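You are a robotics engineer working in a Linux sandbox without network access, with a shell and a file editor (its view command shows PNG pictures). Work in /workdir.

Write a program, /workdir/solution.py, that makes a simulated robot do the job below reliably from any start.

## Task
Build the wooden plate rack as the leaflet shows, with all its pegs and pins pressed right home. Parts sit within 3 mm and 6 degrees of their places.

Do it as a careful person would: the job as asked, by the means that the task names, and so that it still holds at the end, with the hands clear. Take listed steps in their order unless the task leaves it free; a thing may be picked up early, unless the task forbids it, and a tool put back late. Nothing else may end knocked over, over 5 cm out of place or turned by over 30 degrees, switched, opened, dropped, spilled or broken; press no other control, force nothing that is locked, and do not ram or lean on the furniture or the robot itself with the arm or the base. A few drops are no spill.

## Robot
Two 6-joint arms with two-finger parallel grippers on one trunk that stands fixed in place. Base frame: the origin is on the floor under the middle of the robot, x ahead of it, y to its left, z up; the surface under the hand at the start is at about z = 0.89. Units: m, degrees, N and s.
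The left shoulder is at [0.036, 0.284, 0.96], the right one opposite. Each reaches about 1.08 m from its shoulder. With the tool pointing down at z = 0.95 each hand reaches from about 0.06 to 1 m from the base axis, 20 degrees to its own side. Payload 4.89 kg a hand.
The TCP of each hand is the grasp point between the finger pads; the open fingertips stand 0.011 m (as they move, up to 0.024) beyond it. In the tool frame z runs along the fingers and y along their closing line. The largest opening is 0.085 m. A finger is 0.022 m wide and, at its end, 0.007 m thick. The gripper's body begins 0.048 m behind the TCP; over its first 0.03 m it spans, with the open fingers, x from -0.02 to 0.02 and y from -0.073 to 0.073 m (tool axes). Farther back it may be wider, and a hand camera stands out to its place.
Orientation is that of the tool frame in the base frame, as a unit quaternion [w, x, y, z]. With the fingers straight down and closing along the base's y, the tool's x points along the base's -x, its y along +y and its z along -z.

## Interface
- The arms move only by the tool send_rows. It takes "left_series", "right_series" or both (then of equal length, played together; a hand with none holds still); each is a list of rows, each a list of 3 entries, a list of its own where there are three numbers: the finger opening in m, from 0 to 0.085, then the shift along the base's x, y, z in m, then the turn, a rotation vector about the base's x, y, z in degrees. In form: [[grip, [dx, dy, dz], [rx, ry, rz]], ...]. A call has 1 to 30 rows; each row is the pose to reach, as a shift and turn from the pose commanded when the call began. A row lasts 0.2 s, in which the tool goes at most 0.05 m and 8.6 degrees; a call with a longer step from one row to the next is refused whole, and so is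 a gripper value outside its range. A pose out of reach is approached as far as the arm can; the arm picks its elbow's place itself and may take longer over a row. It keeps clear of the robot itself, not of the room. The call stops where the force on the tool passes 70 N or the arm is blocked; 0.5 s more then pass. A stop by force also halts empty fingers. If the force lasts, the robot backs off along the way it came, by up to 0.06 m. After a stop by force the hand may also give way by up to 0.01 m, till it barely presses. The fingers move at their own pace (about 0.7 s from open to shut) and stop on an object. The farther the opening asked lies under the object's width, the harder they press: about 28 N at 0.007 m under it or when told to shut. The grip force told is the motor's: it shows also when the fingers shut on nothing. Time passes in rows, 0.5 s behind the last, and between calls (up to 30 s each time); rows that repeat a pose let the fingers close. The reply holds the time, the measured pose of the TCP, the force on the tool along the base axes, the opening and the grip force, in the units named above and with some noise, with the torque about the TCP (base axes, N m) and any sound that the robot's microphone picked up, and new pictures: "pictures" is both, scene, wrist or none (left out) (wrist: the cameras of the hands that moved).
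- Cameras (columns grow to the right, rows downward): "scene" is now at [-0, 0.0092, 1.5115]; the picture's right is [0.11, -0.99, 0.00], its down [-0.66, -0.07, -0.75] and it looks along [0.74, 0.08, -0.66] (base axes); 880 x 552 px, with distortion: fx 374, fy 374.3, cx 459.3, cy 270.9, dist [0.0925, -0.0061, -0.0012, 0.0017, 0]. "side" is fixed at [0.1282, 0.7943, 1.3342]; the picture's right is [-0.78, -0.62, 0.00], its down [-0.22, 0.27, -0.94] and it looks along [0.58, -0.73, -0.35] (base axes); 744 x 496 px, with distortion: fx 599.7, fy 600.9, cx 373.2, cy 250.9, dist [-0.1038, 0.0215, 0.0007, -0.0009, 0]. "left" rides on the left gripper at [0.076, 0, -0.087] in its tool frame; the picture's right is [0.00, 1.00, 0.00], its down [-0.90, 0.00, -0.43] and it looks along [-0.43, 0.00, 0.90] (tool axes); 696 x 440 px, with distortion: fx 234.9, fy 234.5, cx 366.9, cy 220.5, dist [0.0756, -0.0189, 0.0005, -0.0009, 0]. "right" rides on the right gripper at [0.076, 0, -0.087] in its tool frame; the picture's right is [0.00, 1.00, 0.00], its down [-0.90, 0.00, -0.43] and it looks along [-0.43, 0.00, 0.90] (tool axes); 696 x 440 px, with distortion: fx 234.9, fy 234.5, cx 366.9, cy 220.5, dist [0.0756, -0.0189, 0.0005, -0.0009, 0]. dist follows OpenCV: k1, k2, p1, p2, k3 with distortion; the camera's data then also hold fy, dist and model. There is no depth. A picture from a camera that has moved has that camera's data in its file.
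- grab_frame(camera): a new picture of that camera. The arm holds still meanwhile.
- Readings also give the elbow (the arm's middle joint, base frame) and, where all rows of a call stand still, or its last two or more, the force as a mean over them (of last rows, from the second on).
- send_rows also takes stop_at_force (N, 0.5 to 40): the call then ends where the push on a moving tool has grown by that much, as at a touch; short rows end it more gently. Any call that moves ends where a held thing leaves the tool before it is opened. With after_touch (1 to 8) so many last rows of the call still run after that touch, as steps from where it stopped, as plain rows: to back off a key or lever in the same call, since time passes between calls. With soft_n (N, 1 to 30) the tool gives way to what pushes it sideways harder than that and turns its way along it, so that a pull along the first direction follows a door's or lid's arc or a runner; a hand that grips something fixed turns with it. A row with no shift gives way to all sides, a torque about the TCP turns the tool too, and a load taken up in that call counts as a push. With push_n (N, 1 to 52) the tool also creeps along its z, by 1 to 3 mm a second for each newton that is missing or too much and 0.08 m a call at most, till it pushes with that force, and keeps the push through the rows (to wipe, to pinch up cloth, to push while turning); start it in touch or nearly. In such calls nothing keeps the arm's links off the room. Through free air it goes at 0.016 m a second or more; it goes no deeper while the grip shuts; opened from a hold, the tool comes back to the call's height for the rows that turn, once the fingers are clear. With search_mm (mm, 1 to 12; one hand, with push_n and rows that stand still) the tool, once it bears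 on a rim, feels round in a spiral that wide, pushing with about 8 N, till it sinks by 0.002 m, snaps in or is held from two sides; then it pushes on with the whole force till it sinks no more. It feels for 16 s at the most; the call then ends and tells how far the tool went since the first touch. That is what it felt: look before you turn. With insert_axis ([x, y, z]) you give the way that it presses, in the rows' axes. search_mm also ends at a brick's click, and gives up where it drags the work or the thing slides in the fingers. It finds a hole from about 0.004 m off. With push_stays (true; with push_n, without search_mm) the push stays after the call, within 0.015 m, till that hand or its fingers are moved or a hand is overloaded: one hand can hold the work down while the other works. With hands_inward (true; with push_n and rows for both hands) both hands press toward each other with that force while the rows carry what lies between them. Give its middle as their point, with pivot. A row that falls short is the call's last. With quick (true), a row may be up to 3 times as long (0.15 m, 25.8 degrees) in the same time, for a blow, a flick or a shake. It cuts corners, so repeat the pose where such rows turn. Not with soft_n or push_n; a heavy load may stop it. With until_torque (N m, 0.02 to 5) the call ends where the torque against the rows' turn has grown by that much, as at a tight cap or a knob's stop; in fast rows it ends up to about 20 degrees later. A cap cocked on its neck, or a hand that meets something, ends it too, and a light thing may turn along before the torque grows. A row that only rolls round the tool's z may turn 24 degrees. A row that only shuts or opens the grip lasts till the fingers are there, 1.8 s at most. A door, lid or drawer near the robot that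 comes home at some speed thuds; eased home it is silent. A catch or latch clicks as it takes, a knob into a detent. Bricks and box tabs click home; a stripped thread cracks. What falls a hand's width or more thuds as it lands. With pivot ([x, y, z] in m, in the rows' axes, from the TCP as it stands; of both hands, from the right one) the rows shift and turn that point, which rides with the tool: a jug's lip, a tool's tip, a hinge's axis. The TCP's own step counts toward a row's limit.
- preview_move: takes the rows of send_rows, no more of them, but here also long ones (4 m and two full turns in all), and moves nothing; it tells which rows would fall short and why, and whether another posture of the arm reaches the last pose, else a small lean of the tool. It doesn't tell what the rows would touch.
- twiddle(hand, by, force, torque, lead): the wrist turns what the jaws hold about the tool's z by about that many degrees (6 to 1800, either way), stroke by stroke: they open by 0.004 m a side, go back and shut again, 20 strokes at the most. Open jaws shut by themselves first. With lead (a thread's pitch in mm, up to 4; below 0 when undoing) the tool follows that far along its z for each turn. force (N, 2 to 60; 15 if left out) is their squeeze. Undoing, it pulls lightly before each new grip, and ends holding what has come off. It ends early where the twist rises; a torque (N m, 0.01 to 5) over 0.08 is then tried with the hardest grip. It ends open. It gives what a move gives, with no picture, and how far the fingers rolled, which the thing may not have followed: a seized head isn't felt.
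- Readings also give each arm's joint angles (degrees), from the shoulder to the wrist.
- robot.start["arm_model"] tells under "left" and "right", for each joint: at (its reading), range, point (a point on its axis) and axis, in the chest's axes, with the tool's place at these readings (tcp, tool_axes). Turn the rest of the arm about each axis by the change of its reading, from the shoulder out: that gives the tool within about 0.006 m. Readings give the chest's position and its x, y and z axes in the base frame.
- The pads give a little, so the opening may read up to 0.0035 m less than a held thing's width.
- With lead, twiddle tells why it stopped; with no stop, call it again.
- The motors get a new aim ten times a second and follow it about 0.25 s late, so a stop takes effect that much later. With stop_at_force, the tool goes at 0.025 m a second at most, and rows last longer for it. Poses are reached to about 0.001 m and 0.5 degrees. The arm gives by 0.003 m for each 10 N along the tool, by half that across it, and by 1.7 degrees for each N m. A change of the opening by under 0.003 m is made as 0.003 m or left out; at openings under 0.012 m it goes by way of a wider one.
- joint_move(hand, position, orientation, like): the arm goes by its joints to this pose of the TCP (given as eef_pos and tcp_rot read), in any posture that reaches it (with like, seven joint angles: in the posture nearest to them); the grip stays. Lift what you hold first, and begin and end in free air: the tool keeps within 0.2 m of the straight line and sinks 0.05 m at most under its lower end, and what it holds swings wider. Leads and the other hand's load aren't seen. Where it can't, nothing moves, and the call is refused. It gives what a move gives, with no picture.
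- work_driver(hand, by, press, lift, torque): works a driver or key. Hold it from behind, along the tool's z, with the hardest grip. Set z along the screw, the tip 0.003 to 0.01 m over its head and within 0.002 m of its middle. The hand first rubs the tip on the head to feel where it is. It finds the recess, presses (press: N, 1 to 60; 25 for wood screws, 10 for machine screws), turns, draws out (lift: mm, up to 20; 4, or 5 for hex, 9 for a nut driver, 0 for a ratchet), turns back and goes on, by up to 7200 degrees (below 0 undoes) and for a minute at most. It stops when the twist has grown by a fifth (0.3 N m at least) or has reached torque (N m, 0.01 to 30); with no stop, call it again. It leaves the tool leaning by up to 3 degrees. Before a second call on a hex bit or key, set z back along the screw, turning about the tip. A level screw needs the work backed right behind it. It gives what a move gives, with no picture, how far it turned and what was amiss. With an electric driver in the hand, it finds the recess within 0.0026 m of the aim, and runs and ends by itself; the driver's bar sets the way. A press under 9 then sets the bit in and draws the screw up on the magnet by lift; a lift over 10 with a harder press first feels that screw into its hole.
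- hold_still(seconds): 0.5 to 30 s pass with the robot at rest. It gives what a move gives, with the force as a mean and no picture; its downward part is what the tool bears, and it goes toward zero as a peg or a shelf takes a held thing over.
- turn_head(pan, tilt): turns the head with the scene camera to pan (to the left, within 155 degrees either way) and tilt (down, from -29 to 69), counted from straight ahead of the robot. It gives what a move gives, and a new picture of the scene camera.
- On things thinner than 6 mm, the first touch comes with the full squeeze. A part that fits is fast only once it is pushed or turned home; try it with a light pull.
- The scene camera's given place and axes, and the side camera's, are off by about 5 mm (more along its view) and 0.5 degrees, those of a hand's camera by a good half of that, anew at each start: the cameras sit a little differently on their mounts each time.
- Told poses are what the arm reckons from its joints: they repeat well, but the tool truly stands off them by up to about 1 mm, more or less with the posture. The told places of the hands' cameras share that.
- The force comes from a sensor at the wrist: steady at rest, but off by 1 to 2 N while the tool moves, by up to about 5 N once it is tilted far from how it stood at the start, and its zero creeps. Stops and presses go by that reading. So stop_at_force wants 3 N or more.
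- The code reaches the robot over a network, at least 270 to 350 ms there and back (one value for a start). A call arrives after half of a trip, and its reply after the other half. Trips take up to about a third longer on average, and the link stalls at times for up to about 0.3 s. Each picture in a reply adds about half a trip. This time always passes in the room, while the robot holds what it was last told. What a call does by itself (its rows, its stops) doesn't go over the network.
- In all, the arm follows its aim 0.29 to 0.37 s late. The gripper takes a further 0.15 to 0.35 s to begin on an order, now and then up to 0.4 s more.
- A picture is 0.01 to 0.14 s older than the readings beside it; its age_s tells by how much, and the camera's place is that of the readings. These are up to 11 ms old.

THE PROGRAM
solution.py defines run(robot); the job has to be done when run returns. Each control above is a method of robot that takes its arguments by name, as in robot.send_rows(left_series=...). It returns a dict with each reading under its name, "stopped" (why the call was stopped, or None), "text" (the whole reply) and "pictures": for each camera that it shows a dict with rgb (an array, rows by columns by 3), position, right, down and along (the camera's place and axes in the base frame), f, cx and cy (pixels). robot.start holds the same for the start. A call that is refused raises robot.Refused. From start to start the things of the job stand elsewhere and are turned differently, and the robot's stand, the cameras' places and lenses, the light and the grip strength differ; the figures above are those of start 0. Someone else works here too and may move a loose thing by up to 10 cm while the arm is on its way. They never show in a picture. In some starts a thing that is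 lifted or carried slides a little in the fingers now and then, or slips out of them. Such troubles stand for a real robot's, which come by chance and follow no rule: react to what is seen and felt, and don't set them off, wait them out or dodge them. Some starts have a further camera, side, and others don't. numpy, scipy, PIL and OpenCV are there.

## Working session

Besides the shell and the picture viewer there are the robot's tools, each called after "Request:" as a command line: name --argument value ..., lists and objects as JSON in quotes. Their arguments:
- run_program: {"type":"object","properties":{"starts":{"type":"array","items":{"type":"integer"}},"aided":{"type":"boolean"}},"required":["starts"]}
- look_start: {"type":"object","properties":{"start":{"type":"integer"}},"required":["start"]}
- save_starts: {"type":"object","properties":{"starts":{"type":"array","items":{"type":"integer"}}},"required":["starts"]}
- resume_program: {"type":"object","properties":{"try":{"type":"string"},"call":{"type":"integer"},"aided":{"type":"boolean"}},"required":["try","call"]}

Start 0 reads:
time_s: 0.0
left_eef_pos: [0.5225, 0.2041, 1.1689]
left_tcp_rot: [-0.001, 0.0, 1.0, 0.0]
left_ft_force: [0.0, 0.0, 0.0]
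left_ft_torque: [0.0, 0.0, 0.0]
left_gripper_width: 0.0851
left_finger_force: 0.1
left_joint angles: [9.8, 0.2, 0.0, 85.9, 86.0, 90.0, 9.8]
left_elbow: [0.0611, 0.413, 1.3851]
right_eef_pos: [0.5041, -0.2443, 1.191]
right_tcp_rot: [0.0, -0.001, 1.0, 0.0]
right_ft_force: [0.0, 0.0, 0.0]
right_ft_torque: [0.0, 0.0, 0.0]
right_gripper_width: 0.0851
right_finger_force: 0.0
right_joint angles: [5.3, -4.1, 0.0, 86.9, 82.8, 90.0, 5.2]
right_elbow: [0.0289, -0.4161, 1.384]
chest position: [-0.0001, -0.0, 0.9599]
chest axes: [[1.0, 0.0, 0.0], [0.0, 1.0, 0.0], [0.0, 0.0, 1.0]]
head pan, tilt: [6.1, 41.7]
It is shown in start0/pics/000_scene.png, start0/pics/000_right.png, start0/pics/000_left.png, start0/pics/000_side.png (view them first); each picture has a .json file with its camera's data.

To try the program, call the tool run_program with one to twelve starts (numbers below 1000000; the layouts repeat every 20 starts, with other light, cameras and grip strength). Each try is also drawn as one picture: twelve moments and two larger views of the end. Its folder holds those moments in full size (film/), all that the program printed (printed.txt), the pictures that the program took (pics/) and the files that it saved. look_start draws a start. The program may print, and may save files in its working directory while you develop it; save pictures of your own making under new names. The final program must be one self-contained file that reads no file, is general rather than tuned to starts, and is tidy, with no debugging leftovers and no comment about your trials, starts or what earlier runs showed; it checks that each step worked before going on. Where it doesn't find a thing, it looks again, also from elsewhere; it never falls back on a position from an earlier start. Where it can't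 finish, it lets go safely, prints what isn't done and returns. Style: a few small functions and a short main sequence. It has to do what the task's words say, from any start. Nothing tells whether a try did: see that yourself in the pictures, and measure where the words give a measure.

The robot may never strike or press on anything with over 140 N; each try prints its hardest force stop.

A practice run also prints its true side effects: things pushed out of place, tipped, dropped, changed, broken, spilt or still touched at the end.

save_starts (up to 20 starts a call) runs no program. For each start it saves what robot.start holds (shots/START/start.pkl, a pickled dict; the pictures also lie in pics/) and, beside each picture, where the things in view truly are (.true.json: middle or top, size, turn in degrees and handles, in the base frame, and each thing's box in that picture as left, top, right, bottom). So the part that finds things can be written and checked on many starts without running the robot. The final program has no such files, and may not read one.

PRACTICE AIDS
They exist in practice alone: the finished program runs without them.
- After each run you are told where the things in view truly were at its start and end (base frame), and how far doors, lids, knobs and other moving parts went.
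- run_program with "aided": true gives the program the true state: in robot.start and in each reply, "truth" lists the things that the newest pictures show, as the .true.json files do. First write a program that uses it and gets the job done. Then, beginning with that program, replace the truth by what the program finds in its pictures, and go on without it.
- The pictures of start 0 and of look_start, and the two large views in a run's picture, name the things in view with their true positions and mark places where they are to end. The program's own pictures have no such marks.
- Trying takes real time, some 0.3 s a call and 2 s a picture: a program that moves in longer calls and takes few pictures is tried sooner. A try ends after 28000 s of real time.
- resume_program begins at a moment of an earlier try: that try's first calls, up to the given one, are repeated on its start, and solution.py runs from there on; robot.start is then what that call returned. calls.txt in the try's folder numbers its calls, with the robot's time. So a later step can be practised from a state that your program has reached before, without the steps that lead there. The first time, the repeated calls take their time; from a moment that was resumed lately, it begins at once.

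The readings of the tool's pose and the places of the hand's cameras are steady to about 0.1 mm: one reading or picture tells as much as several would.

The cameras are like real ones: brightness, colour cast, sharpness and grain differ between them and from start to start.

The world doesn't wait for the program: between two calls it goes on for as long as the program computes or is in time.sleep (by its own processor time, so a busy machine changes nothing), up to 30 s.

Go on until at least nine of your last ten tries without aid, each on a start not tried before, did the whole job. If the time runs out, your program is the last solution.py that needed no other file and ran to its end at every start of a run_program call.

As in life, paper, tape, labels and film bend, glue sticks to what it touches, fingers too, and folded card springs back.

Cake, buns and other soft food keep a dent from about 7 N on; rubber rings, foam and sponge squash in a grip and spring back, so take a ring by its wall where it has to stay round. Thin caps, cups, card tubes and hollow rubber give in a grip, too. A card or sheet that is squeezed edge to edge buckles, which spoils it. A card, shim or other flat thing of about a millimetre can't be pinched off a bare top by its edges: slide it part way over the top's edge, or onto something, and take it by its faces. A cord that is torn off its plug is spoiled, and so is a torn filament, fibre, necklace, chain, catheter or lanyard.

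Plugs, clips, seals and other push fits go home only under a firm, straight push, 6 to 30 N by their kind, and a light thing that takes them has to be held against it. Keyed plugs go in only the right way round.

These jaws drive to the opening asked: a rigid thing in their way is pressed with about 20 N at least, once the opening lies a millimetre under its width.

```bash
cd /workdir; ls -laR . | head -60; cat start0/pics/*.json | head -150; nproc; free -g; python3 -V
```

```text
.:
total 16
drwxr-xr-x  4 agent agent 4096 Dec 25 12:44 .
drwxr-xr-x 22 root  root  4096 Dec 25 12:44 ..
drwxr-xr-x  2 agent agent 4096 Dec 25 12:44 pics
drwxr-xr-x  3 agent agent 4096 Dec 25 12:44 start0

./pics:
total 8
drwxr-xr-x 2 agent agent 4096 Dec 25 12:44 .
drwxr-xr-x 4 agent agent 4096 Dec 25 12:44 ..

./start0:
total 12
drwxr-xr-x 3 agent agent 4096 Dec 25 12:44 .
drwxr-xr-x 4 agent agent 4096 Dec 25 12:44 ..
drwxr-xr-x 2 agent agent 4096 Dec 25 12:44 pics

./start0/pics:
total 2008
drwxr-xr-x 2 agent agent   4096 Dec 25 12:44 .
drwxr-xr-x 3 agent agent   4096 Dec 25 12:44 ..
-rw-r--r-- 1 agent agent    275 Jan  1  1970 000_left.json
-rw-r--r-- 1 agent agent 361048 Jan  1  1970 000_left.png
-rw-r--r-- 1 agent agent    274 Jan  1  1970 000_right.json
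-rw-r--r-- 1 agent agent 450498 Jan  1  1970 000_right.png
-rw-r--r-- 1 agent agent    273 Jan  1  1970 000_scene.json
-rw-r--r-- 1 agent agent 718169 Jan  1  1970 000_scene.png
-rw-r--r-- 1 agent agent    277 Jan  1  1970 000_side.json
-rw-r--r-- 1 agent agent 494081 Jan  1  1970 000_side.png
{"position": [0.4462, 0.205, 1.2561], "right": [0.0005, 1.0, -0.0001], "down": [0.9034, -0.0004, 0.4288], "along": [0.4288, -0.0003, -0.9034], "f": 234.9, "cx": 366.9, "cy": 220.5, "fy": 234.5, "dist": [0.0756, -0.0189, 0.0005, -0.0009, 0], "model": "radial", "age_s": 0.091}{"position": [0.4289, -0.2447, 1.2788], "right": [-0.0013, 1.0, 0.0001], "down": [0.9025, 0.0011, 0.4307], "along": [0.4307, 0.0006, -0.9025], "f": 234.9, "cx": 366.9, "cy": 220.5, "fy": 234.5, "dist": [0.0756, -0.0189, 0.0005, -0.0009, 0], "model": "radial", "age_s": 0.09}{"position": [-0.0, 0.0092, 1.5115], "right": [0.1055, -0.9944, 0.0], "down": [-0.6611, -0.0701, -0.747], "along": [0.7428, 0.0788, -0.6648], "f": 374.0, "cx": 459.3, "cy": 270.9, "fy": 374.3, "dist": [0.0925, -0.0061, -0.0012, 0.0017, 0], "model": "radial", "age_s": 0.08}{"position": [0.1282, 0.7943, 1.3342], "right": [-0.7834, -0.6215, 0.0], "down": [-0.2174, 0.274, -0.9368], "along": [0.5822, -0.7339, -0.3498], "f": 599.7, "cx": 373.2, "cy": 250.9, "fy": 600.9, "dist": [-0.1038, 0.0215, 0.0007, -0.0009, 0], "model": "radial", "age_s": 0.085}2
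               total        used        free      shared  buff/cache   available
Mem:               3           0           3           0           0           3
Swap:              0           0           0
Python 3.13.15
```

View /workdir/start0/pics/000_scene.png

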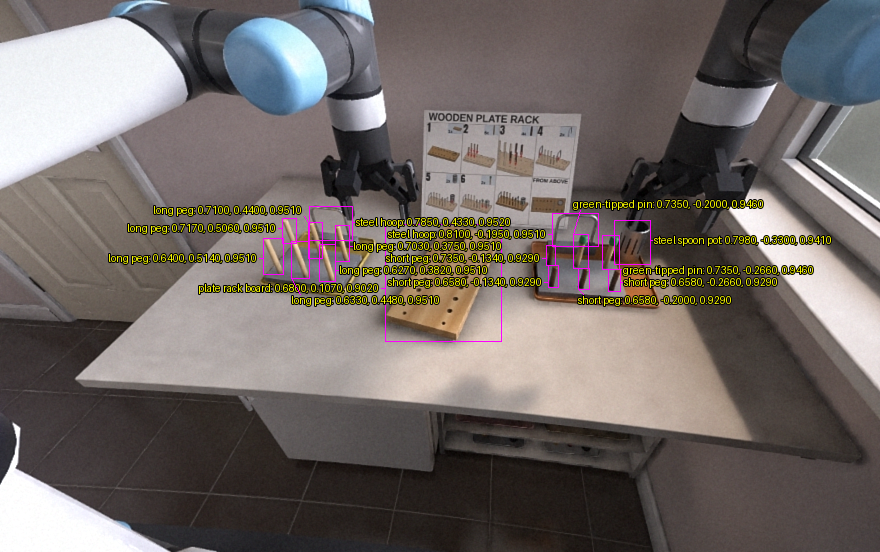

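View /workdir/start0/pics/000_right.png

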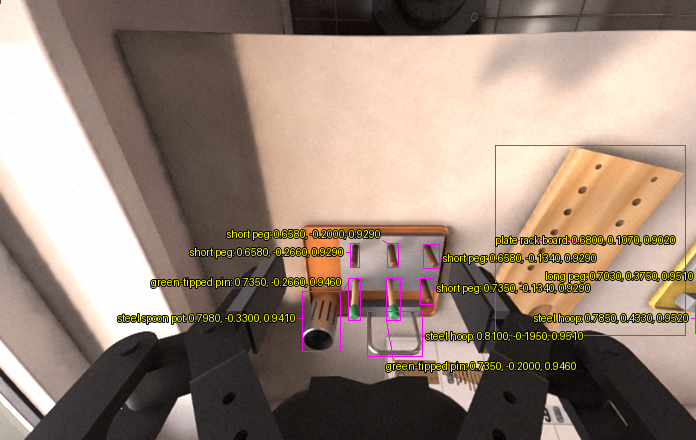

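View /workdir/start0/pics/000_left.png

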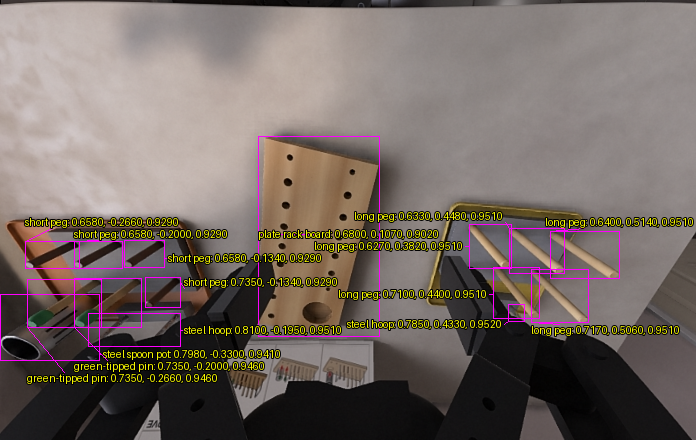

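View /workdir/start0/pics/000_side.png

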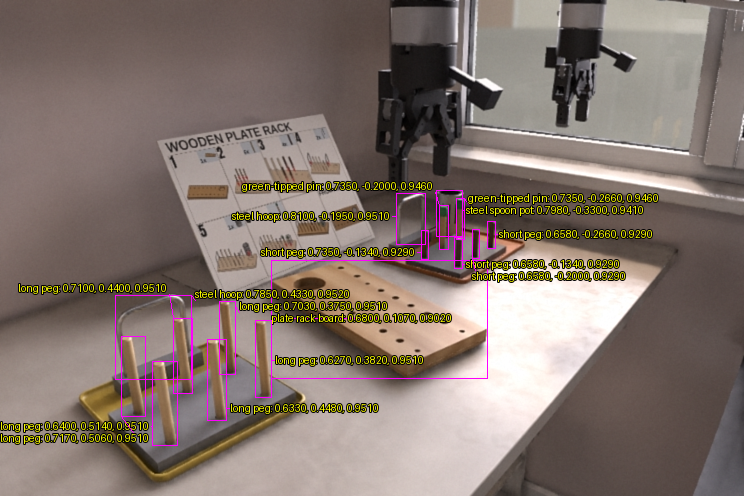

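Request:
save_starts --starts '[0,1,2,3,4,5,6,7,8,9,10,11,12,13,14,15,16,17,18,19]'

```text
shots/0: start.pkl, pics/000_scene.true.json, pics/000_right.true.json, pics/000_left.true.json, pics/000_side.true.json
shots/1: start.pkl, pics/000_scene.true.json, pics/000_right.true.json, pics/000_left.true.json, pics/000_side.true.json
shots/2: start.pkl, pics/000_scene.true.json, pics/000_right.true.json, pics/000_left.true.json, pics/000_side.true.json
shots/3: start.pkl, pics/000_scene.true.json, pics/000_right.true.json, pics/000_left.true.json, pics/000_side.true.json
shots/4: start.pkl, pics/000_scene.true.json, pics/000_right.true.json, pics/000_left.true.json, pics/000_side.true.json
shots/5: start.pkl, pics/000_scene.true.json, pics/000_right.true.json, pics/000_left.true.json, pics/000_side.true.json
shots/6: start.pkl, pics/000_scene.true.json, pics/000_right.true.json, pics/000_left.true.json, pics/000_side.true.json
shots/7: start.pkl, pics/000_scene.true.json, pics/000_right.true.json, pics/000_left.true.json, pics/000_side.true.json
shots/8: start.pkl, pics/000_scene.true.json, pics/000_right.true.json, pics/000_left.true.json, pics/000_side.true.json
shots/9: start.pkl, pics/000_scene.true.json, pics/000_right.true.json, pics/000_left.true.json, pics/000_side.true.json
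shots/10: start.pkl, pics/000_scene.true.json, pics/000_right.true.json, pics/000_left.true.json, pics/000_side.true.json
shots/11: start.pkl, pics/000_scene.true.json, pics/000_right.true.json, pics/000_left.true.json, pics/000_side.true.json
shots/12: start.pkl, pics/000_scene.true.json, pics/000_right.true.json, pics/000_left.true.json, pics/000_side.true.json
shots/13: start.pkl, pics/000_scene.true.json, pics/000_right.true.json, pics/000_left.true.json, pics/000_side.true.json
shots/14: start.pkl, pics/000_scene.true.json, pics/000_right.true.json, pics/000_left.true.json, pics/000_side.true.json
shots/15: start.pkl, pics/000_scene.true.json, pics/000_right.true.json, pics/000_left.true.json, pics/000_side.true.json
shots/16: start.pkl, pics/000_scene.true.json, pics/000_right.true.json, pics/000_left.true.json, pics/000_side.true.json
shots/17: start.pkl, pics/000_scene.true.json, pics/000_right.true.json, pics/000_left.true.json, pics/000_side.true.json
shots/18: start.pkl, pics/000_scene.true.json, pics/000_right.true.json, pics/000_left.true.json, pics/000_side.true.json
shots/19: start.pkl, pics/000_scene.true.json, pics/000_right.true.json, pics/000_left.true.json, pics/000_side.true.json
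```

```bash
cd /workdir; ls -R shots | head -40; cat shots/0/pics/*scene*.true.json; pip list 2>/dev/null
```

```text
shots:
0
1
10
11
12
13
14
15
16
17
18
19
2
3
4
5
6
7
8
9

shots/0:
pics
start.pkl

shots/0/pics:
000_left.json
000_left.png
000_left.true.json
000_right.json
000_right.png
000_right.true.json
000_scene.json
000_scene.png
000_scene.true.json
000_side.json
000_side.png
000_side.true.json

{"time_s": 0.0, "things": [{"name": "plate rack board", "centre": [0.68, 0.107, 0.902], "size": [0.36, 0.16, 0.025], "yaw": -13.0, "tilt": 0, "foot_top_z": [0.89, 0.915], "box": [385, 224, 501, 341]}, {"name": "steel hoop", "centre": [0.785, 0.433, 0.952], "size": [0.008, 0.1, 0.115], "yaw": -6.0, "tilt": 0, "foot_top_z": [0.894, 1.009], "box": [309, 206, 352, 240]}, {"name": "steel hoop", "centre": [0.81, -0.195, 0.951], "size": [0.008, 0.1, 0.115], "yaw": 0.0, "tilt": 0, "foot_top_z": [0.894, 1.009], "box": [552, 213, 598, 246]}, {"name": "steel spoon pot", "centre": [0.798, -0.33, 0.941], "size": [0.056, 0.056, 0.095], "yaw": -90.0, "tilt": 0, "foot_top_z": [0.894, 0.989], "box": [614, 220, 650, 264]}, {"name": "long peg", "centre": [0.64, 0.514, 0.951], "size": [0.012, 0.012, 0.115], "yaw": -96.0, "tilt": 0, "foot_top_z": [0.894, 1.009], "box": [263, 238, 283, 274]}, {"name": "long peg", "centre": [0.633, 0.448, 0.951], "size": [0.012, 0.012, 0.115], "yaw": -96.0, "tilt": 0, "foot_top_z": [0.894, 1.009], "box": [291, 241, 309, 278]}, {"name": "long peg", "centre": [0.627, 0.382, 0.951], "size": [0.012, 0.012, 0.115], "yaw": -96.0, "tilt": 0, "foot_top_z": [0.894, 1.009], "box": [319, 244, 335, 281]}, {"name": "long peg", "centre": [0.717, 0.506, 0.951], "size": [0.012, 0.012, 0.115], "yaw": -96.0, "tilt": 0, "foot_top_z": [0.894, 1.009], "box": [282, 218, 296, 243]},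 {"name": "long peg", "centre": [0.71, 0.44, 0.951], "size": [0.012, 0.012, 0.115], "yaw": -96.0, "tilt": 0, "foot_top_z": [0.894, 1.009], "box": [308, 222, 322, 258]}, {"name": "long peg", "centre": [0.703, 0.375, 0.951], "size": [0.012, 0.012, 0.115], "yaw": -96.0, "tilt": 0, "foot_top_z": [0.894, 1.009], "box": [335, 225, 349, 261]}, {"name": "short peg", "centre": [0.658, -0.134, 0.929], "size": [0.012, 0.012, 0.07], "yaw": -90.0, "tilt": 0, "foot_top_z": [0.894, 0.964], "box": [548, 265, 558, 287]}, {"name": "short peg", "centre": [0.658, -0.2, 0.929], "size": [0.012, 0.012, 0.07], "yaw": -90.0, "tilt": 0, "foot_top_z": [0.894, 0.964], "box": [578, 268, 589, 289]}, {"name": "short peg", "centre": [0.658, -0.266, 0.929], "size": [0.012, 0.012, 0.07], "yaw": -90.0, "tilt": 0, "foot_top_z": [0.894, 0.964], "box": [608, 269, 620, 291]}, {"name": "short peg", "centre": [0.735, -0.134, 0.929], "size": [0.012, 0.012, 0.07], "yaw": -90.0, "tilt": 0, "foot_top_z": [0.894, 0.964], "box": [546, 245, 555, 265]}, {"name": "green-tipped pin", "centre": [0.735, -0.2, 0.946], "size": [0.018, 0.018, 0.104], "yaw": -90.0, "tilt": 0, "foot_top_z": [0.894, 0.998], "box": [573, 234, 588, 268]}, {"name": "green-tipped pin", "centre": [0.735, -0.266, 0.946], "size": [0.018, 0.018, 0.104], "yaw": -90.0, "tilt": 0, "foot_top_z": [0.894, 0.998], "box": [602, 235, 619, 269]}]}
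```

```bash
cd /workdir; python3 - <<'E'
import json,pickle,glob
for s in range(20):
    d={}
    for f in glob.glob(f'shots/{s}/pics/*.true.json'):
        for t in json.load(open(f))['things']:
            d[(t['name'],tuple(t['centre']))]=t
    st=pickle.load(open(f'shots/{s}/start.pkl','rb'))
    print('==',s,len(d),list(st['pictures']),st['left_eef_pos'],st['right_eef_pos'],st['head pan, tilt'])
    for k,t in sorted(d.items()):
        print('  ',t['name'],t['centre'],t['size'],t['yaw'],t['foot_top_z'],{k:v for k,v in t.items() if k not in('name','centre','size','yaw','foot_top_z','box','tilt')}) if s<3 or t['name'] in('plate rack board','steel hoop','steel spoon pot') else None
st=pickle.load(open(f'shots/0/start.pkl','rb'))
for k,v in st.items():
    if k!='pictures': print(k,v)
print({k:v for k,v in st['pictures']['left'].items() if k!='rgb'})
E
python3 -c "import cv2,scipy,numpy;print(cv2.__version__,scipy.__version__,numpy.__version__)"
```

```text
== 0 16 ['scene', 'right', 'left', 'side'] [0.5225, 0.2041, 1.1689] [0.5041, -0.2443, 1.191] [6.1, 41.7]
   green-tipped pin [0.735, -0.266, 0.946] [0.018, 0.018, 0.104] -90.0 [0.894, 0.998] {}
   green-tipped pin [0.735, -0.2, 0.946] [0.018, 0.018, 0.104] -90.0 [0.894, 0.998] {}
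   long peg [0.627, 0.382, 0.951] [0.012, 0.012, 0.115] -96.0 [0.894, 1.009] {}
   long peg [0.633, 0.448, 0.951] [0.012, 0.012, 0.115] -96.0 [0.894, 1.009] {}
   long peg [0.64, 0.514, 0.951] [0.012, 0.012, 0.115] -96.0 [0.894, 1.009] {}
   long peg [0.703, 0.375, 0.951] [0.012, 0.012, 0.115] -96.0 [0.894, 1.009] {}
   long peg [0.71, 0.44, 0.951] [0.012, 0.012, 0.115] -96.0 [0.894, 1.009] {}
   long peg [0.717, 0.506, 0.951] [0.012, 0.012, 0.115] -96.0 [0.894, 1.009] {}
   plate rack board [0.68, 0.107, 0.902] [0.36, 0.16, 0.025] -13.0 [0.89, 0.915] {}
   short peg [0.658, -0.266, 0.929] [0.012, 0.012, 0.07] -90.0 [0.894, 0.964] {}
   short peg [0.658, -0.2, 0.929] [0.012, 0.012, 0.07] -90.0 [0.894, 0.964] {}
   short peg [0.658, -0.134, 0.929] [0.012, 0.012, 0.07] -90.0 [0.894, 0.964] {}
   short peg [0.735, -0.134, 0.929] [0.012, 0.012, 0.07] -90.0 [0.894, 0.964] {}
   steel hoop [0.785, 0.433, 0.952] [0.008, 0.1, 0.115] -6.0 [0.894, 1.009] {}
   steel hoop [0.81, -0.195, 0.951] [0.008, 0.1, 0.115] 0.0 [0.894, 1.009] {}
   steel spoon pot [0.798, -0.33, 0.941] [0.056, 0.056, 0.095] -90.0 [0.894, 0.989] {}
== 1 16 ['scene', 'right', 'left', 'side'] [0.4954, 0.2623, 1.1766] [0.5352, -0.167, 1.1441] [8.9, 49.0]
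   green-tipped pin [0.585, -0.266, 0.946] [0.018, 0.018, 0.104] -90.0 [0.894, 0.998] {}
   green-tipped pin [0.585, -0.2, 0.946] [0.018, 0.018, 0.104] -90.0 [0.894, 0.998] {}
   long peg [0.468, 0.374, 0.951] [0.012, 0.012, 0.115] -101.0 [0.894, 1.009] {}
   long peg [0.481, 0.439, 0.951] [0.012, 0.012, 0.115] -101.0 [0.894, 1.009] {}
   long peg [0.494, 0.504, 0.951] [0.012, 0.012, 0.115] -101.0 [0.894, 1.009] {}
   long peg [0.544, 0.359, 0.951] [0.012, 0.012, 0.115] -101.0 [0.894, 1.009] {}
   long peg [0.557, 0.424, 0.951] [0.012, 0.012, 0.115] -101.0 [0.894, 1.009] {}
   long peg [0.57, 0.489, 0.951] [0.012, 0.012, 0.115] -101.0 [0.894, 1.009] {}
   plate rack board [0.505, 0.096, 0.902] [0.36, 0.16, 0.025] -16.0 [0.89, 0.915] {}
   short peg [0.508, -0.266, 0.929] [0.012, 0.012, 0.07] -90.0 [0.894, 0.964] {}
   short peg [0.508, -0.2, 0.929] [0.012, 0.012, 0.07] -90.0 [0.894, 0.964] {}
   short peg [0.508, -0.134, 0.929] [0.012, 0.012, 0.07] -90.0 [0.894, 0.964] {}
   short peg [0.585, -0.134, 0.929] [0.012, 0.012, 0.07] -90.0 [0.894, 0.964] {}
   steel hoop [0.63, 0.409, 0.952] [0.008, 0.1, 0.115] -11.0 [0.894, 1.009] {}
   steel hoop [0.66, -0.195, 0.951] [0.008, 0.1, 0.115] 0.0 [0.894, 1.009] {}
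   steel spoon pot [0.648, -0.33, 0.941] [0.056, 0.056, 0.095] -90.0 [0.894, 0.989] {}
== 2 16 ['scene', 'right', 'left', 'side'] [0.4709, 0.0572, 1.1695] [0.4831, -0.2843, 1.2063] [0.7, 41.4]
   green-tipped pin [0.685, -0.416, 0.946] [0.018, 0.018, 0.104] -90.0 [0.894, 0.998] {}
   green-tipped pin [0.685, -0.35, 0.946] [0.018, 0.018, 0.104] -90.0 [0.894, 0.998] {}
   long peg [0.577, 0.232, 0.951] [0.012, 0.012, 0.115] -104.0 [0.894, 1.009] {}
   long peg [0.593, 0.296, 0.951] [0.012, 0.012, 0.115] -104.0 [0.894, 1.009] {}
   long peg [0.608, 0.36, 0.951] [0.012, 0.012, 0.115] -104.0 [0.894, 1.009] {}
   long peg [0.652, 0.214, 0.951] [0.012, 0.012, 0.115] -104.0 [0.894, 1.009] {}
   long peg [0.667, 0.278, 0.951] [0.012, 0.012, 0.115] -104.0 [0.894, 1.009] {}
   long peg [0.683, 0.342, 0.951] [0.012, 0.012, 0.115] -104.0 [0.894, 1.009] {}
   plate rack board [0.609, -0.042, 0.902] [0.36, 0.16, 0.025] -166.0 [0.89, 0.915] {}
   short peg [0.608, -0.416, 0.929] [0.012, 0.012, 0.07] -90.0 [0.894, 0.964] {}
   short peg [0.608, -0.35, 0.929] [0.012, 0.012, 0.07] -90.0 [0.894, 0.964] {}
   short peg [0.608, -0.284, 0.929] [0.012, 0.012, 0.07] -90.0 [0.894, 0.964] {}
   short peg [0.685, -0.284, 0.929] [0.012, 0.012, 0.07] -90.0 [0.894, 0.964] {}
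   steel hoop [0.74, 0.26, 0.952] [0.008, 0.1, 0.115] -14.0 [0.894, 1.009] {}
   steel hoop [0.76, -0.345, 0.951] [0.008, 0.1, 0.115] 0.0 [0.894, 1.009] {}
   steel spoon pot [0.748, -0.48, 0.941] [0.056, 0.056, 0.095] -90.0 [0.894, 0.989] {}
== 3 16 ['scene', 'right', 'left', 'side'] [0.4614, 0.1105, 1.2034] [0.5785, -0.4017, 1.1875] [1.6, 45.8]
   plate rack board [0.592, -0.051, 0.902] [0.36, 0.16, 0.025] -173.0 [0.89, 0.915] {}
   steel hoop [0.732, 0.36, 0.952] [0.008, 0.1, 0.115] 9.0 [0.894, 1.009] {}
   steel hoop [0.76, -0.295, 0.951] [0.008, 0.1, 0.115] 0.0 [0.894, 1.009] {}
   steel spoon pot [0.748, -0.43, 0.941] [0.056, 0.056, 0.095] -90.0 [0.894, 0.989] {}
== 4 16 ['scene', 'right', 'left', 'side'] [0.43, 0.2007, 1.2412] [0.4245, -0.2116, 1.2419] [8.5, 50.6]
   plate rack board [0.54, 0.097, 0.902] [0.36, 0.16, 0.025] -14.0 [0.89, 0.915] {}
   steel hoop [0.683, 0.373, 0.952] [0.008, 0.1, 0.115] -5.0 [0.894, 1.009] {}
   steel hoop [0.71, -0.245, 0.951] [0.008, 0.1, 0.115] 0.0 [0.894, 1.009] {}
   steel spoon pot [0.698, -0.38, 0.941] [0.056, 0.056, 0.095] -90.0 [0.894, 0.989] {}
== 5 16 ['scene', 'right', 'left', 'side'] [0.4623, 0.1056, 1.1888] [0.4961, -0.2614, 1.2205] [0.0, 49.4]
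   plate rack board [0.495, 0.027, 0.902] [0.36, 0.16, 0.025] 2.0 [0.89, 0.915] {}
   steel hoop [0.637, 0.348, 0.952] [0.008, 0.1, 0.115] 2.0 [0.894, 1.009] {}
   steel hoop [0.66, -0.295, 0.951] [0.008, 0.1, 0.115] 0.0 [0.894, 1.009] {}
   steel spoon pot [0.648, -0.43, 0.941] [0.056, 0.056, 0.095] -90.0 [0.894, 0.989] {}
== 6 16 ['scene', 'right', 'left', 'side'] [0.4432, 0.169, 1.2116] [0.5138, -0.2231, 1.1789] [3.2, 51.9]
   plate rack board [0.615, 0.158, 0.902] [0.36, 0.16, 0.025] 8.0 [0.89, 0.915] {}
   steel hoop [0.698, 0.394, 0.952] [0.008, 0.1, 0.115] 0.0 [0.894, 1.009] {}
   steel hoop [0.71, -0.245, 0.951] [0.008, 0.1, 0.115] 0.0 [0.894, 1.009] {}
   steel spoon pot [0.698, -0.38, 0.941] [0.056, 0.056, 0.095] -90.0 [0.894, 0.989] {}
== 7 16 ['scene', 'right', 'left', 'side'] [0.5324, 0.1734, 1.1578] [0.4751, -0.2978, 1.2027] [2.0, 49.1]
   plate rack board [0.505, 0.09, 0.902] [0.36, 0.16, 0.025] -9.0 [0.89, 0.915] {}
   steel hoop [0.644, 0.352, 0.952] [0.008, 0.1, 0.115] -3.0 [0.894, 1.009] {}
   steel hoop [0.66, -0.245, 0.951] [0.008, 0.1, 0.115] 0.0 [0.894, 1.009] {}
   steel spoon pot [0.648, -0.38, 0.941] [0.056, 0.056, 0.095] -90.0 [0.894, 0.989] {}
== 8 16 ['scene', 'right', 'left', 'side'] [0.5288, 0.1863, 1.1862] [0.4983, -0.2581, 1.2224] [-0.2, 45.3]
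   plate rack board [0.575, 0.013, 0.902] [0.36, 0.16, 0.025] 52.0 [0.89, 0.915] {}
   steel hoop [0.672, 0.361, 0.952] [0.008, 0.1, 0.115] 1.0 [0.894, 1.009] {}
   steel hoop [0.71, -0.295, 0.951] [0.008, 0.1, 0.115] 0.0 [0.894, 1.009] {}
   steel spoon pot [0.698, -0.43, 0.941] [0.056, 0.056, 0.095] -90.0 [0.894, 0.989] {}
== 9 16 ['scene', 'right', 'left', 'side'] [0.4587, 0.1203, 1.1896] [0.5684, -0.4174, 1.1443] [-2.2, 48.7]
   plate rack board [0.541, 0.02, 0.902] [0.36, 0.16, 0.025] -45.0 [0.89, 0.915] {}
   steel hoop [0.645, 0.344, 0.952] [0.008, 0.1, 0.115] 2.0 [0.894, 1.009] {}
   steel hoop [0.66, -0.295, 0.951] [0.008, 0.1, 0.115] 0.0 [0.894, 1.009] {}
   steel spoon pot [0.648, -0.43, 0.941] [0.056, 0.056, 0.095] -90.0 [0.894, 0.989] {}
== 10 16 ['scene', 'right', 'left', 'side'] [0.3828, 0.0633, 1.2341] [0.5897, -0.3563, 1.1838] [-3.9, 45.0]
   plate rack board [0.596, -0.004, 0.902] [0.36, 0.16, 0.025] 157.0 [0.89, 0.915] {}
   steel hoop [0.737, 0.277, 0.952] [0.008, 0.1, 0.115] -8.0 [0.894, 1.009] {}
   steel hoop [0.76, -0.345, 0.951] [0.008, 0.1, 0.115] 0.0 [0.894, 1.009] {}
   steel spoon pot [0.748, -0.48, 0.941] [0.056, 0.056, 0.095] -90.0 [0.894, 0.989] {}
== 11 16 ['scene', 'right', 'left', 'side'] [0.5704, 0.2376, 1.1485] [0.5095, -0.2332, 1.2264] [8.2, 43.2]
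   plate rack board [0.625, 0.127, 0.902] [0.36, 0.16, 0.025] 164.0 [0.89, 0.915] {}
   steel hoop [0.741, 0.435, 0.952] [0.008, 0.1, 0.115] -2.0 [0.894, 1.009] {}
   steel hoop [0.76, -0.195, 0.951] [0.008, 0.1, 0.115] 0.0 [0.894, 1.009] {}
   steel spoon pot [0.748, -0.33, 0.941] [0.056, 0.056, 0.095] -90.0 [0.894, 0.989] {}
== 12 16 ['scene', 'right', 'left', 'side'] [0.532, 0.1772, 1.1743] [0.5068, -0.2387, 1.1886] [-5.9, 53.7]
   plate rack board [0.541, 0.085, 0.902] [0.36, 0.16, 0.025] -2.0 [0.89, 0.915] {}
   steel hoop [0.621, 0.329, 0.952] [0.008, 0.1, 0.115] 5.0 [0.894, 1.009] {}
   steel hoop [0.66, -0.295, 0.951] [0.008, 0.1, 0.115] 0.0 [0.894, 1.009] {}
   steel spoon pot [0.648, -0.43, 0.941] [0.056, 0.056, 0.095] -90.0 [0.894, 0.989] {}
== 13 16 ['scene', 'right', 'left', 'side'] [0.4409, 0.1759, 1.2229] [0.4892, -0.2721, 1.226] [-5.0, 54.2]
   plate rack board [0.558, 0.057, 0.902] [0.36, 0.16, 0.025] 28.0 [0.89, 0.915] {}
   steel hoop [0.677, 0.369, 0.952] [0.008, 0.1, 0.115] 7.0 [0.894, 1.009] {}
   steel hoop [0.71, -0.245, 0.951] [0.008, 0.1, 0.115] 0.0 [0.894, 1.009] {}
   steel spoon pot [0.698, -0.38, 0.941] [0.056, 0.056, 0.095] -90.0 [0.894, 0.989] {}
== 14 16 ['scene', 'right', 'left', 'side'] [0.4663, 0.0874, 1.1478] [0.4863, -0.279, 1.2334] [2.8, 49.5]
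   plate rack board [0.513, 0.007, 0.902] [0.36, 0.16, 0.025] -165.0 [0.89, 0.915] {}
   steel hoop [0.652, 0.351, 0.952] [0.008, 0.1, 0.115] 5.0 [0.894, 1.009] {}
   steel hoop [0.66, -0.295, 0.951] [0.008, 0.1, 0.115] 0.0 [0.894, 1.009] {}
   steel spoon pot [0.648, -0.43, 0.941] [0.056, 0.056, 0.095] -90.0 [0.894, 0.989] {}
== 15 16 ['scene', 'right', 'left', 'side'] [0.4893, 0.2736, 1.149] [0.4562, -0.1296, 1.2217] [4.7, 38.7]
   plate rack board [0.604, 0.124, 0.902] [0.36, 0.16, 0.025] -92.0 [0.89, 0.915] {}
   steel hoop [0.705, 0.441, 0.952] [0.008, 0.1, 0.115] 1.0 [0.894, 1.009] {}
   steel hoop [0.71, -0.195, 0.951] [0.008, 0.1, 0.115] 0.0 [0.894, 1.009] {}
   steel spoon pot [0.698, -0.33, 0.941] [0.056, 0.056, 0.095] -90.0 [0.894, 0.989] {}
== 16 16 ['scene', 'right', 'left', 'side'] [0.4866, 0.2783, 1.2406] [0.5279, -0.1891, 1.1912] [4.9, 44.2]
   plate rack board [0.631, 0.137, 0.902] [0.36, 0.16, 0.025] 155.0 [0.89, 0.915] {}
   steel hoop [0.751, 0.429, 0.952] [0.008, 0.1, 0.115] -5.0 [0.894, 1.009] {}
   steel hoop [0.76, -0.195, 0.951] [0.008, 0.1, 0.115] 0.0 [0.894, 1.009] {}
   steel spoon pot [0.748, -0.33, 0.941] [0.056, 0.056, 0.095] -90.0 [0.894, 0.989] {}
== 17 16 ['scene', 'right', 'left', 'side'] [0.5974, 0.2926, 1.1698] [0.527, -0.1912, 1.19] [7.5, 48.0]
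   plate rack board [0.519, 0.173, 0.902] [0.36, 0.16, 0.025] 1.0 [0.89, 0.915] {}
   steel hoop [0.649, 0.455, 0.952] [0.008, 0.1, 0.115] 2.0 [0.894, 1.009] {}
   steel hoop [0.66, -0.195, 0.951] [0.008, 0.1, 0.115] 0.0 [0.894, 1.009] {}
   steel spoon pot [0.648, -0.33, 0.941] [0.056, 0.056, 0.095] -90.0 [0.894, 0.989] {}
== 18 16 ['scene', 'right', 'left', 'side'] [0.5107, 0.231, 1.1696] [0.4827, -0.2843, 1.2441] [3.5, 46.0]
   plate rack board [0.584, 0.024, 0.902] [0.36, 0.16, 0.025] 155.0 [0.89, 0.915] {}
   steel hoop [0.71, -0.245, 0.951] [0.008, 0.1, 0.115] 0.0 [0.894, 1.009] {}
   steel hoop [0.71, 0.396, 0.952] [0.008, 0.1, 0.115] 2.0 [0.894, 1.009] {}
   steel spoon pot [0.698, -0.38, 0.941] [0.056, 0.056, 0.095] -90.0 [0.894, 0.989] {}
== 19 16 ['scene', 'right', 'left', 'side'] [0.4516, 0.145, 1.2215] [0.5629, -0.3054, 1.181] [5.8, 43.0]
   plate rack board [0.604, 0.059, 0.902] [0.36, 0.16, 0.025] -87.0 [0.89, 0.915] {}
   steel hoop [0.688, 0.373, 0.952] [0.008, 0.1, 0.115] -5.0 [0.894, 1.009] {}
   steel hoop [0.71, -0.245, 0.951] [0.008, 0.1, 0.115] 0.0 [0.894, 1.009] {}
   steel spoon pot [0.698, -0.38, 0.941] [0.056, 0.056, 0.095] -90.0 [0.894, 0.989] {}
stopped None
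text time_s: 0.0
left_eef_pos: [0.5225, 0.2041, 1.1689]
left_tcp_rot: [-0.001, 0.0, 1.0, 0.0]
left_ft_force: [0.0, 0.0, 0.0]
left_ft_torque: [0.0, 0.0, 0.0]
left_gripper_width: 0.0851
left_finger_force: 0.1
left_joint angles: [9.8, 0.2, 0.0, 85.9, 86.0, 90.0, 9.8]
left_elbow: [0.0611, 0.413, 1.3851]
right_eef_pos: [0.5041, -0.2443, 1.191]
right_tcp_rot: [0.0, -0.001, 1.0, 0.0]
right_ft_force: [0.0, 0.0, 0.0]
right_ft_torque: [0.0, 0.0, 0.0]
right_gripper_width: 0.0851
right_finger_force: 0.0
right_joint angles: [5.3, -4.1, 0.0, 86.9, 82.8, 90.0, 5.2]
right_elbow: [0.0289, -0.4161, 1.384]
chest position: [-0.0001, -0.0, 0.9599]
chest axes: [[1.0, 0.0, 0.0], [0.0, 1.0, 0.0], [0.0, 0.0, 1.0]]
head pan, tilt: [6.1, 41.7]
time_s 0.0
left_eef_pos [0.5225, 0.2041, 1.1689]
left_tcp_rot [-0.001, 0.0, 1.0, 0.0]
left_ft_force [0.0, 0.0, 0.0]
left_ft_torque [0.0, 0.0, 0.0]
left_gripper_width 0.0851
left_finger_force 0.1
left_joint angles [9.8, 0.2, 0.0, 85.9, 86.0, 90.0, 9.8]
left_elbow [0.0611, 0.413, 1.3851]
right_eef_pos [0.5041, -0.2443, 1.191]
right_tcp_rot [0.0, -0.001, 1.0, 0.0]
right_ft_force [0.0, 0.0, 0.0]
right_ft_torque [0.0, 0.0, 0.0]
right_gripper_width 0.0851
right_finger_force 0.0
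right_joint angles [5.3, -4.1, 0.0, 86.9, 82.8, 90.0, 5.2]
right_elbow [0.0289, -0.4161, 1.384]
chest position [-0.0001, -0.0, 0.9599]
chest axes [[1.0, 0.0, 0.0], [0.0, 1.0, 0.0], [0.0, 0.0, 1.0]]
head pan, tilt [6.1, 41.7]
arm_model {'left': {'at': [9.81, 0.25, 0.0, 85.9, 86.03, 89.97, 9.8], 'range': [[-170.0, 170.0], [-95.0, 112.0], [0.0, 0.0], [2.0, 164.0], [-66.0, 273.0], [-170.0, 170.0], [-175.0, 175.0]], 'point': [[0.06, 0.42, 0.0], [0.0365, 0.284, 0.0], [0.0365, 0.284, 0.0], [0.0606, 0.4128, 0.425], [0.446, 0.3462, 0.4513], [0.4244, 0.221, 0.4513], [0.5227, 0.204, 0.3511]], 'axis': [[0.0, 0.0, -1.0], [0.1703, 0.9854, 0.0], [0.0, 0.0, 0.0], [0.1703, 0.9854, 0.0], [-0.1703, -0.9854, 0.0], [0.9854, -0.1703, -0.0021], [0.0022, 0.0002, 1.0]], 'slides': [False, False, False, False, False, False, False], 'tcp': [0.5224, 0.204, 0.209], 'tool_axes': [[-1.0, 0.0002, 0.0022], [0.0002, 1.0, -0.0002], [-0.0022, -0.0002, -1.0]]}, 'right': {'at': [5.28, -4.13, 0.0, 86.95, 82.83, 90.0, 5.2], 'range': [[-170.0, 170.0], [-95.0, 112.0], [0.0, 0.0], [2.0, 164.0], [-66.0, 273.0], [-170.0, 170.0], [-175.0, 175.0]], 'point': [[0.06, -0.42, 0.0], [0.0473, -0.2826, 0.0], [0.0473, -0.2826, 0.0], [0.0288, -0.4159, 0.4239], [0.4161, -0.3801, 0.4729], [0.4044, -0.2536, 0.4729], [0.504, -0.2444, 0.373]], 'axis': [[0.0, 0.0, 1.0], [-0.0921, 0.9958, 0.0], [0.0, 0.0, 0.0], [-0.0921, 0.9958, 0.0], [0.0921, -0.9958, 0.0], [-0.9958, -0.0921, -0.0003], [0.0003, 0.0, -1.0]], 'slides': [False, False, False, False, False, False, False], 'tcp': [0.5041, -0.2444, 0.2309], 'tool_axes': [[-1.0, -0.0014, -0.0003], [-0.0014, 1.0, 0.0], [0.0003, 0.0, -1.0]]}}
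{'position': array([0.4462, 0.205 , 1.2561]), 'right': array([ 5.e-04,  1.e+00, -1.e-04]), 'down': array([ 9.034e-01, -4.000e-04,  4.288e-01]), 'along': array([ 4.288e-01, -3.000e-04, -9.034e-01]), 'f': 234.9, 'cx': 366.9, 'cy': 220.5, 'fy': 234.5, 'dist': array([ 0.0756, -0.0189,  0.0005, -0.0009,  0.    ]), 'model': 'radial', 'age_s': 0.091}
4.12.0 1.16.1 2.3.5
```

```bash
cd /workdir; mkdir -p v; python3 - <<'E'
import cv2,numpy as np
for g in range(2):
    ims=[]
    for s in range(g*10,g*10+10):
        im=cv2.imread(f'shots/{s}/pics/000_scene.png')
        im=im[60:400,140:780].copy()
        cv2.putText(im,str(s),(5,25),0,1,(0,255,255),2)
        ims.append(im)
    ims+= [ims[0]*0]*2
    cv2.imwrite(f'v/m{g}.png',np.vstack([np.hstack(ims[i*3:i*3+3]) for i in range(4)]))
E
```

```text
(no output)
```

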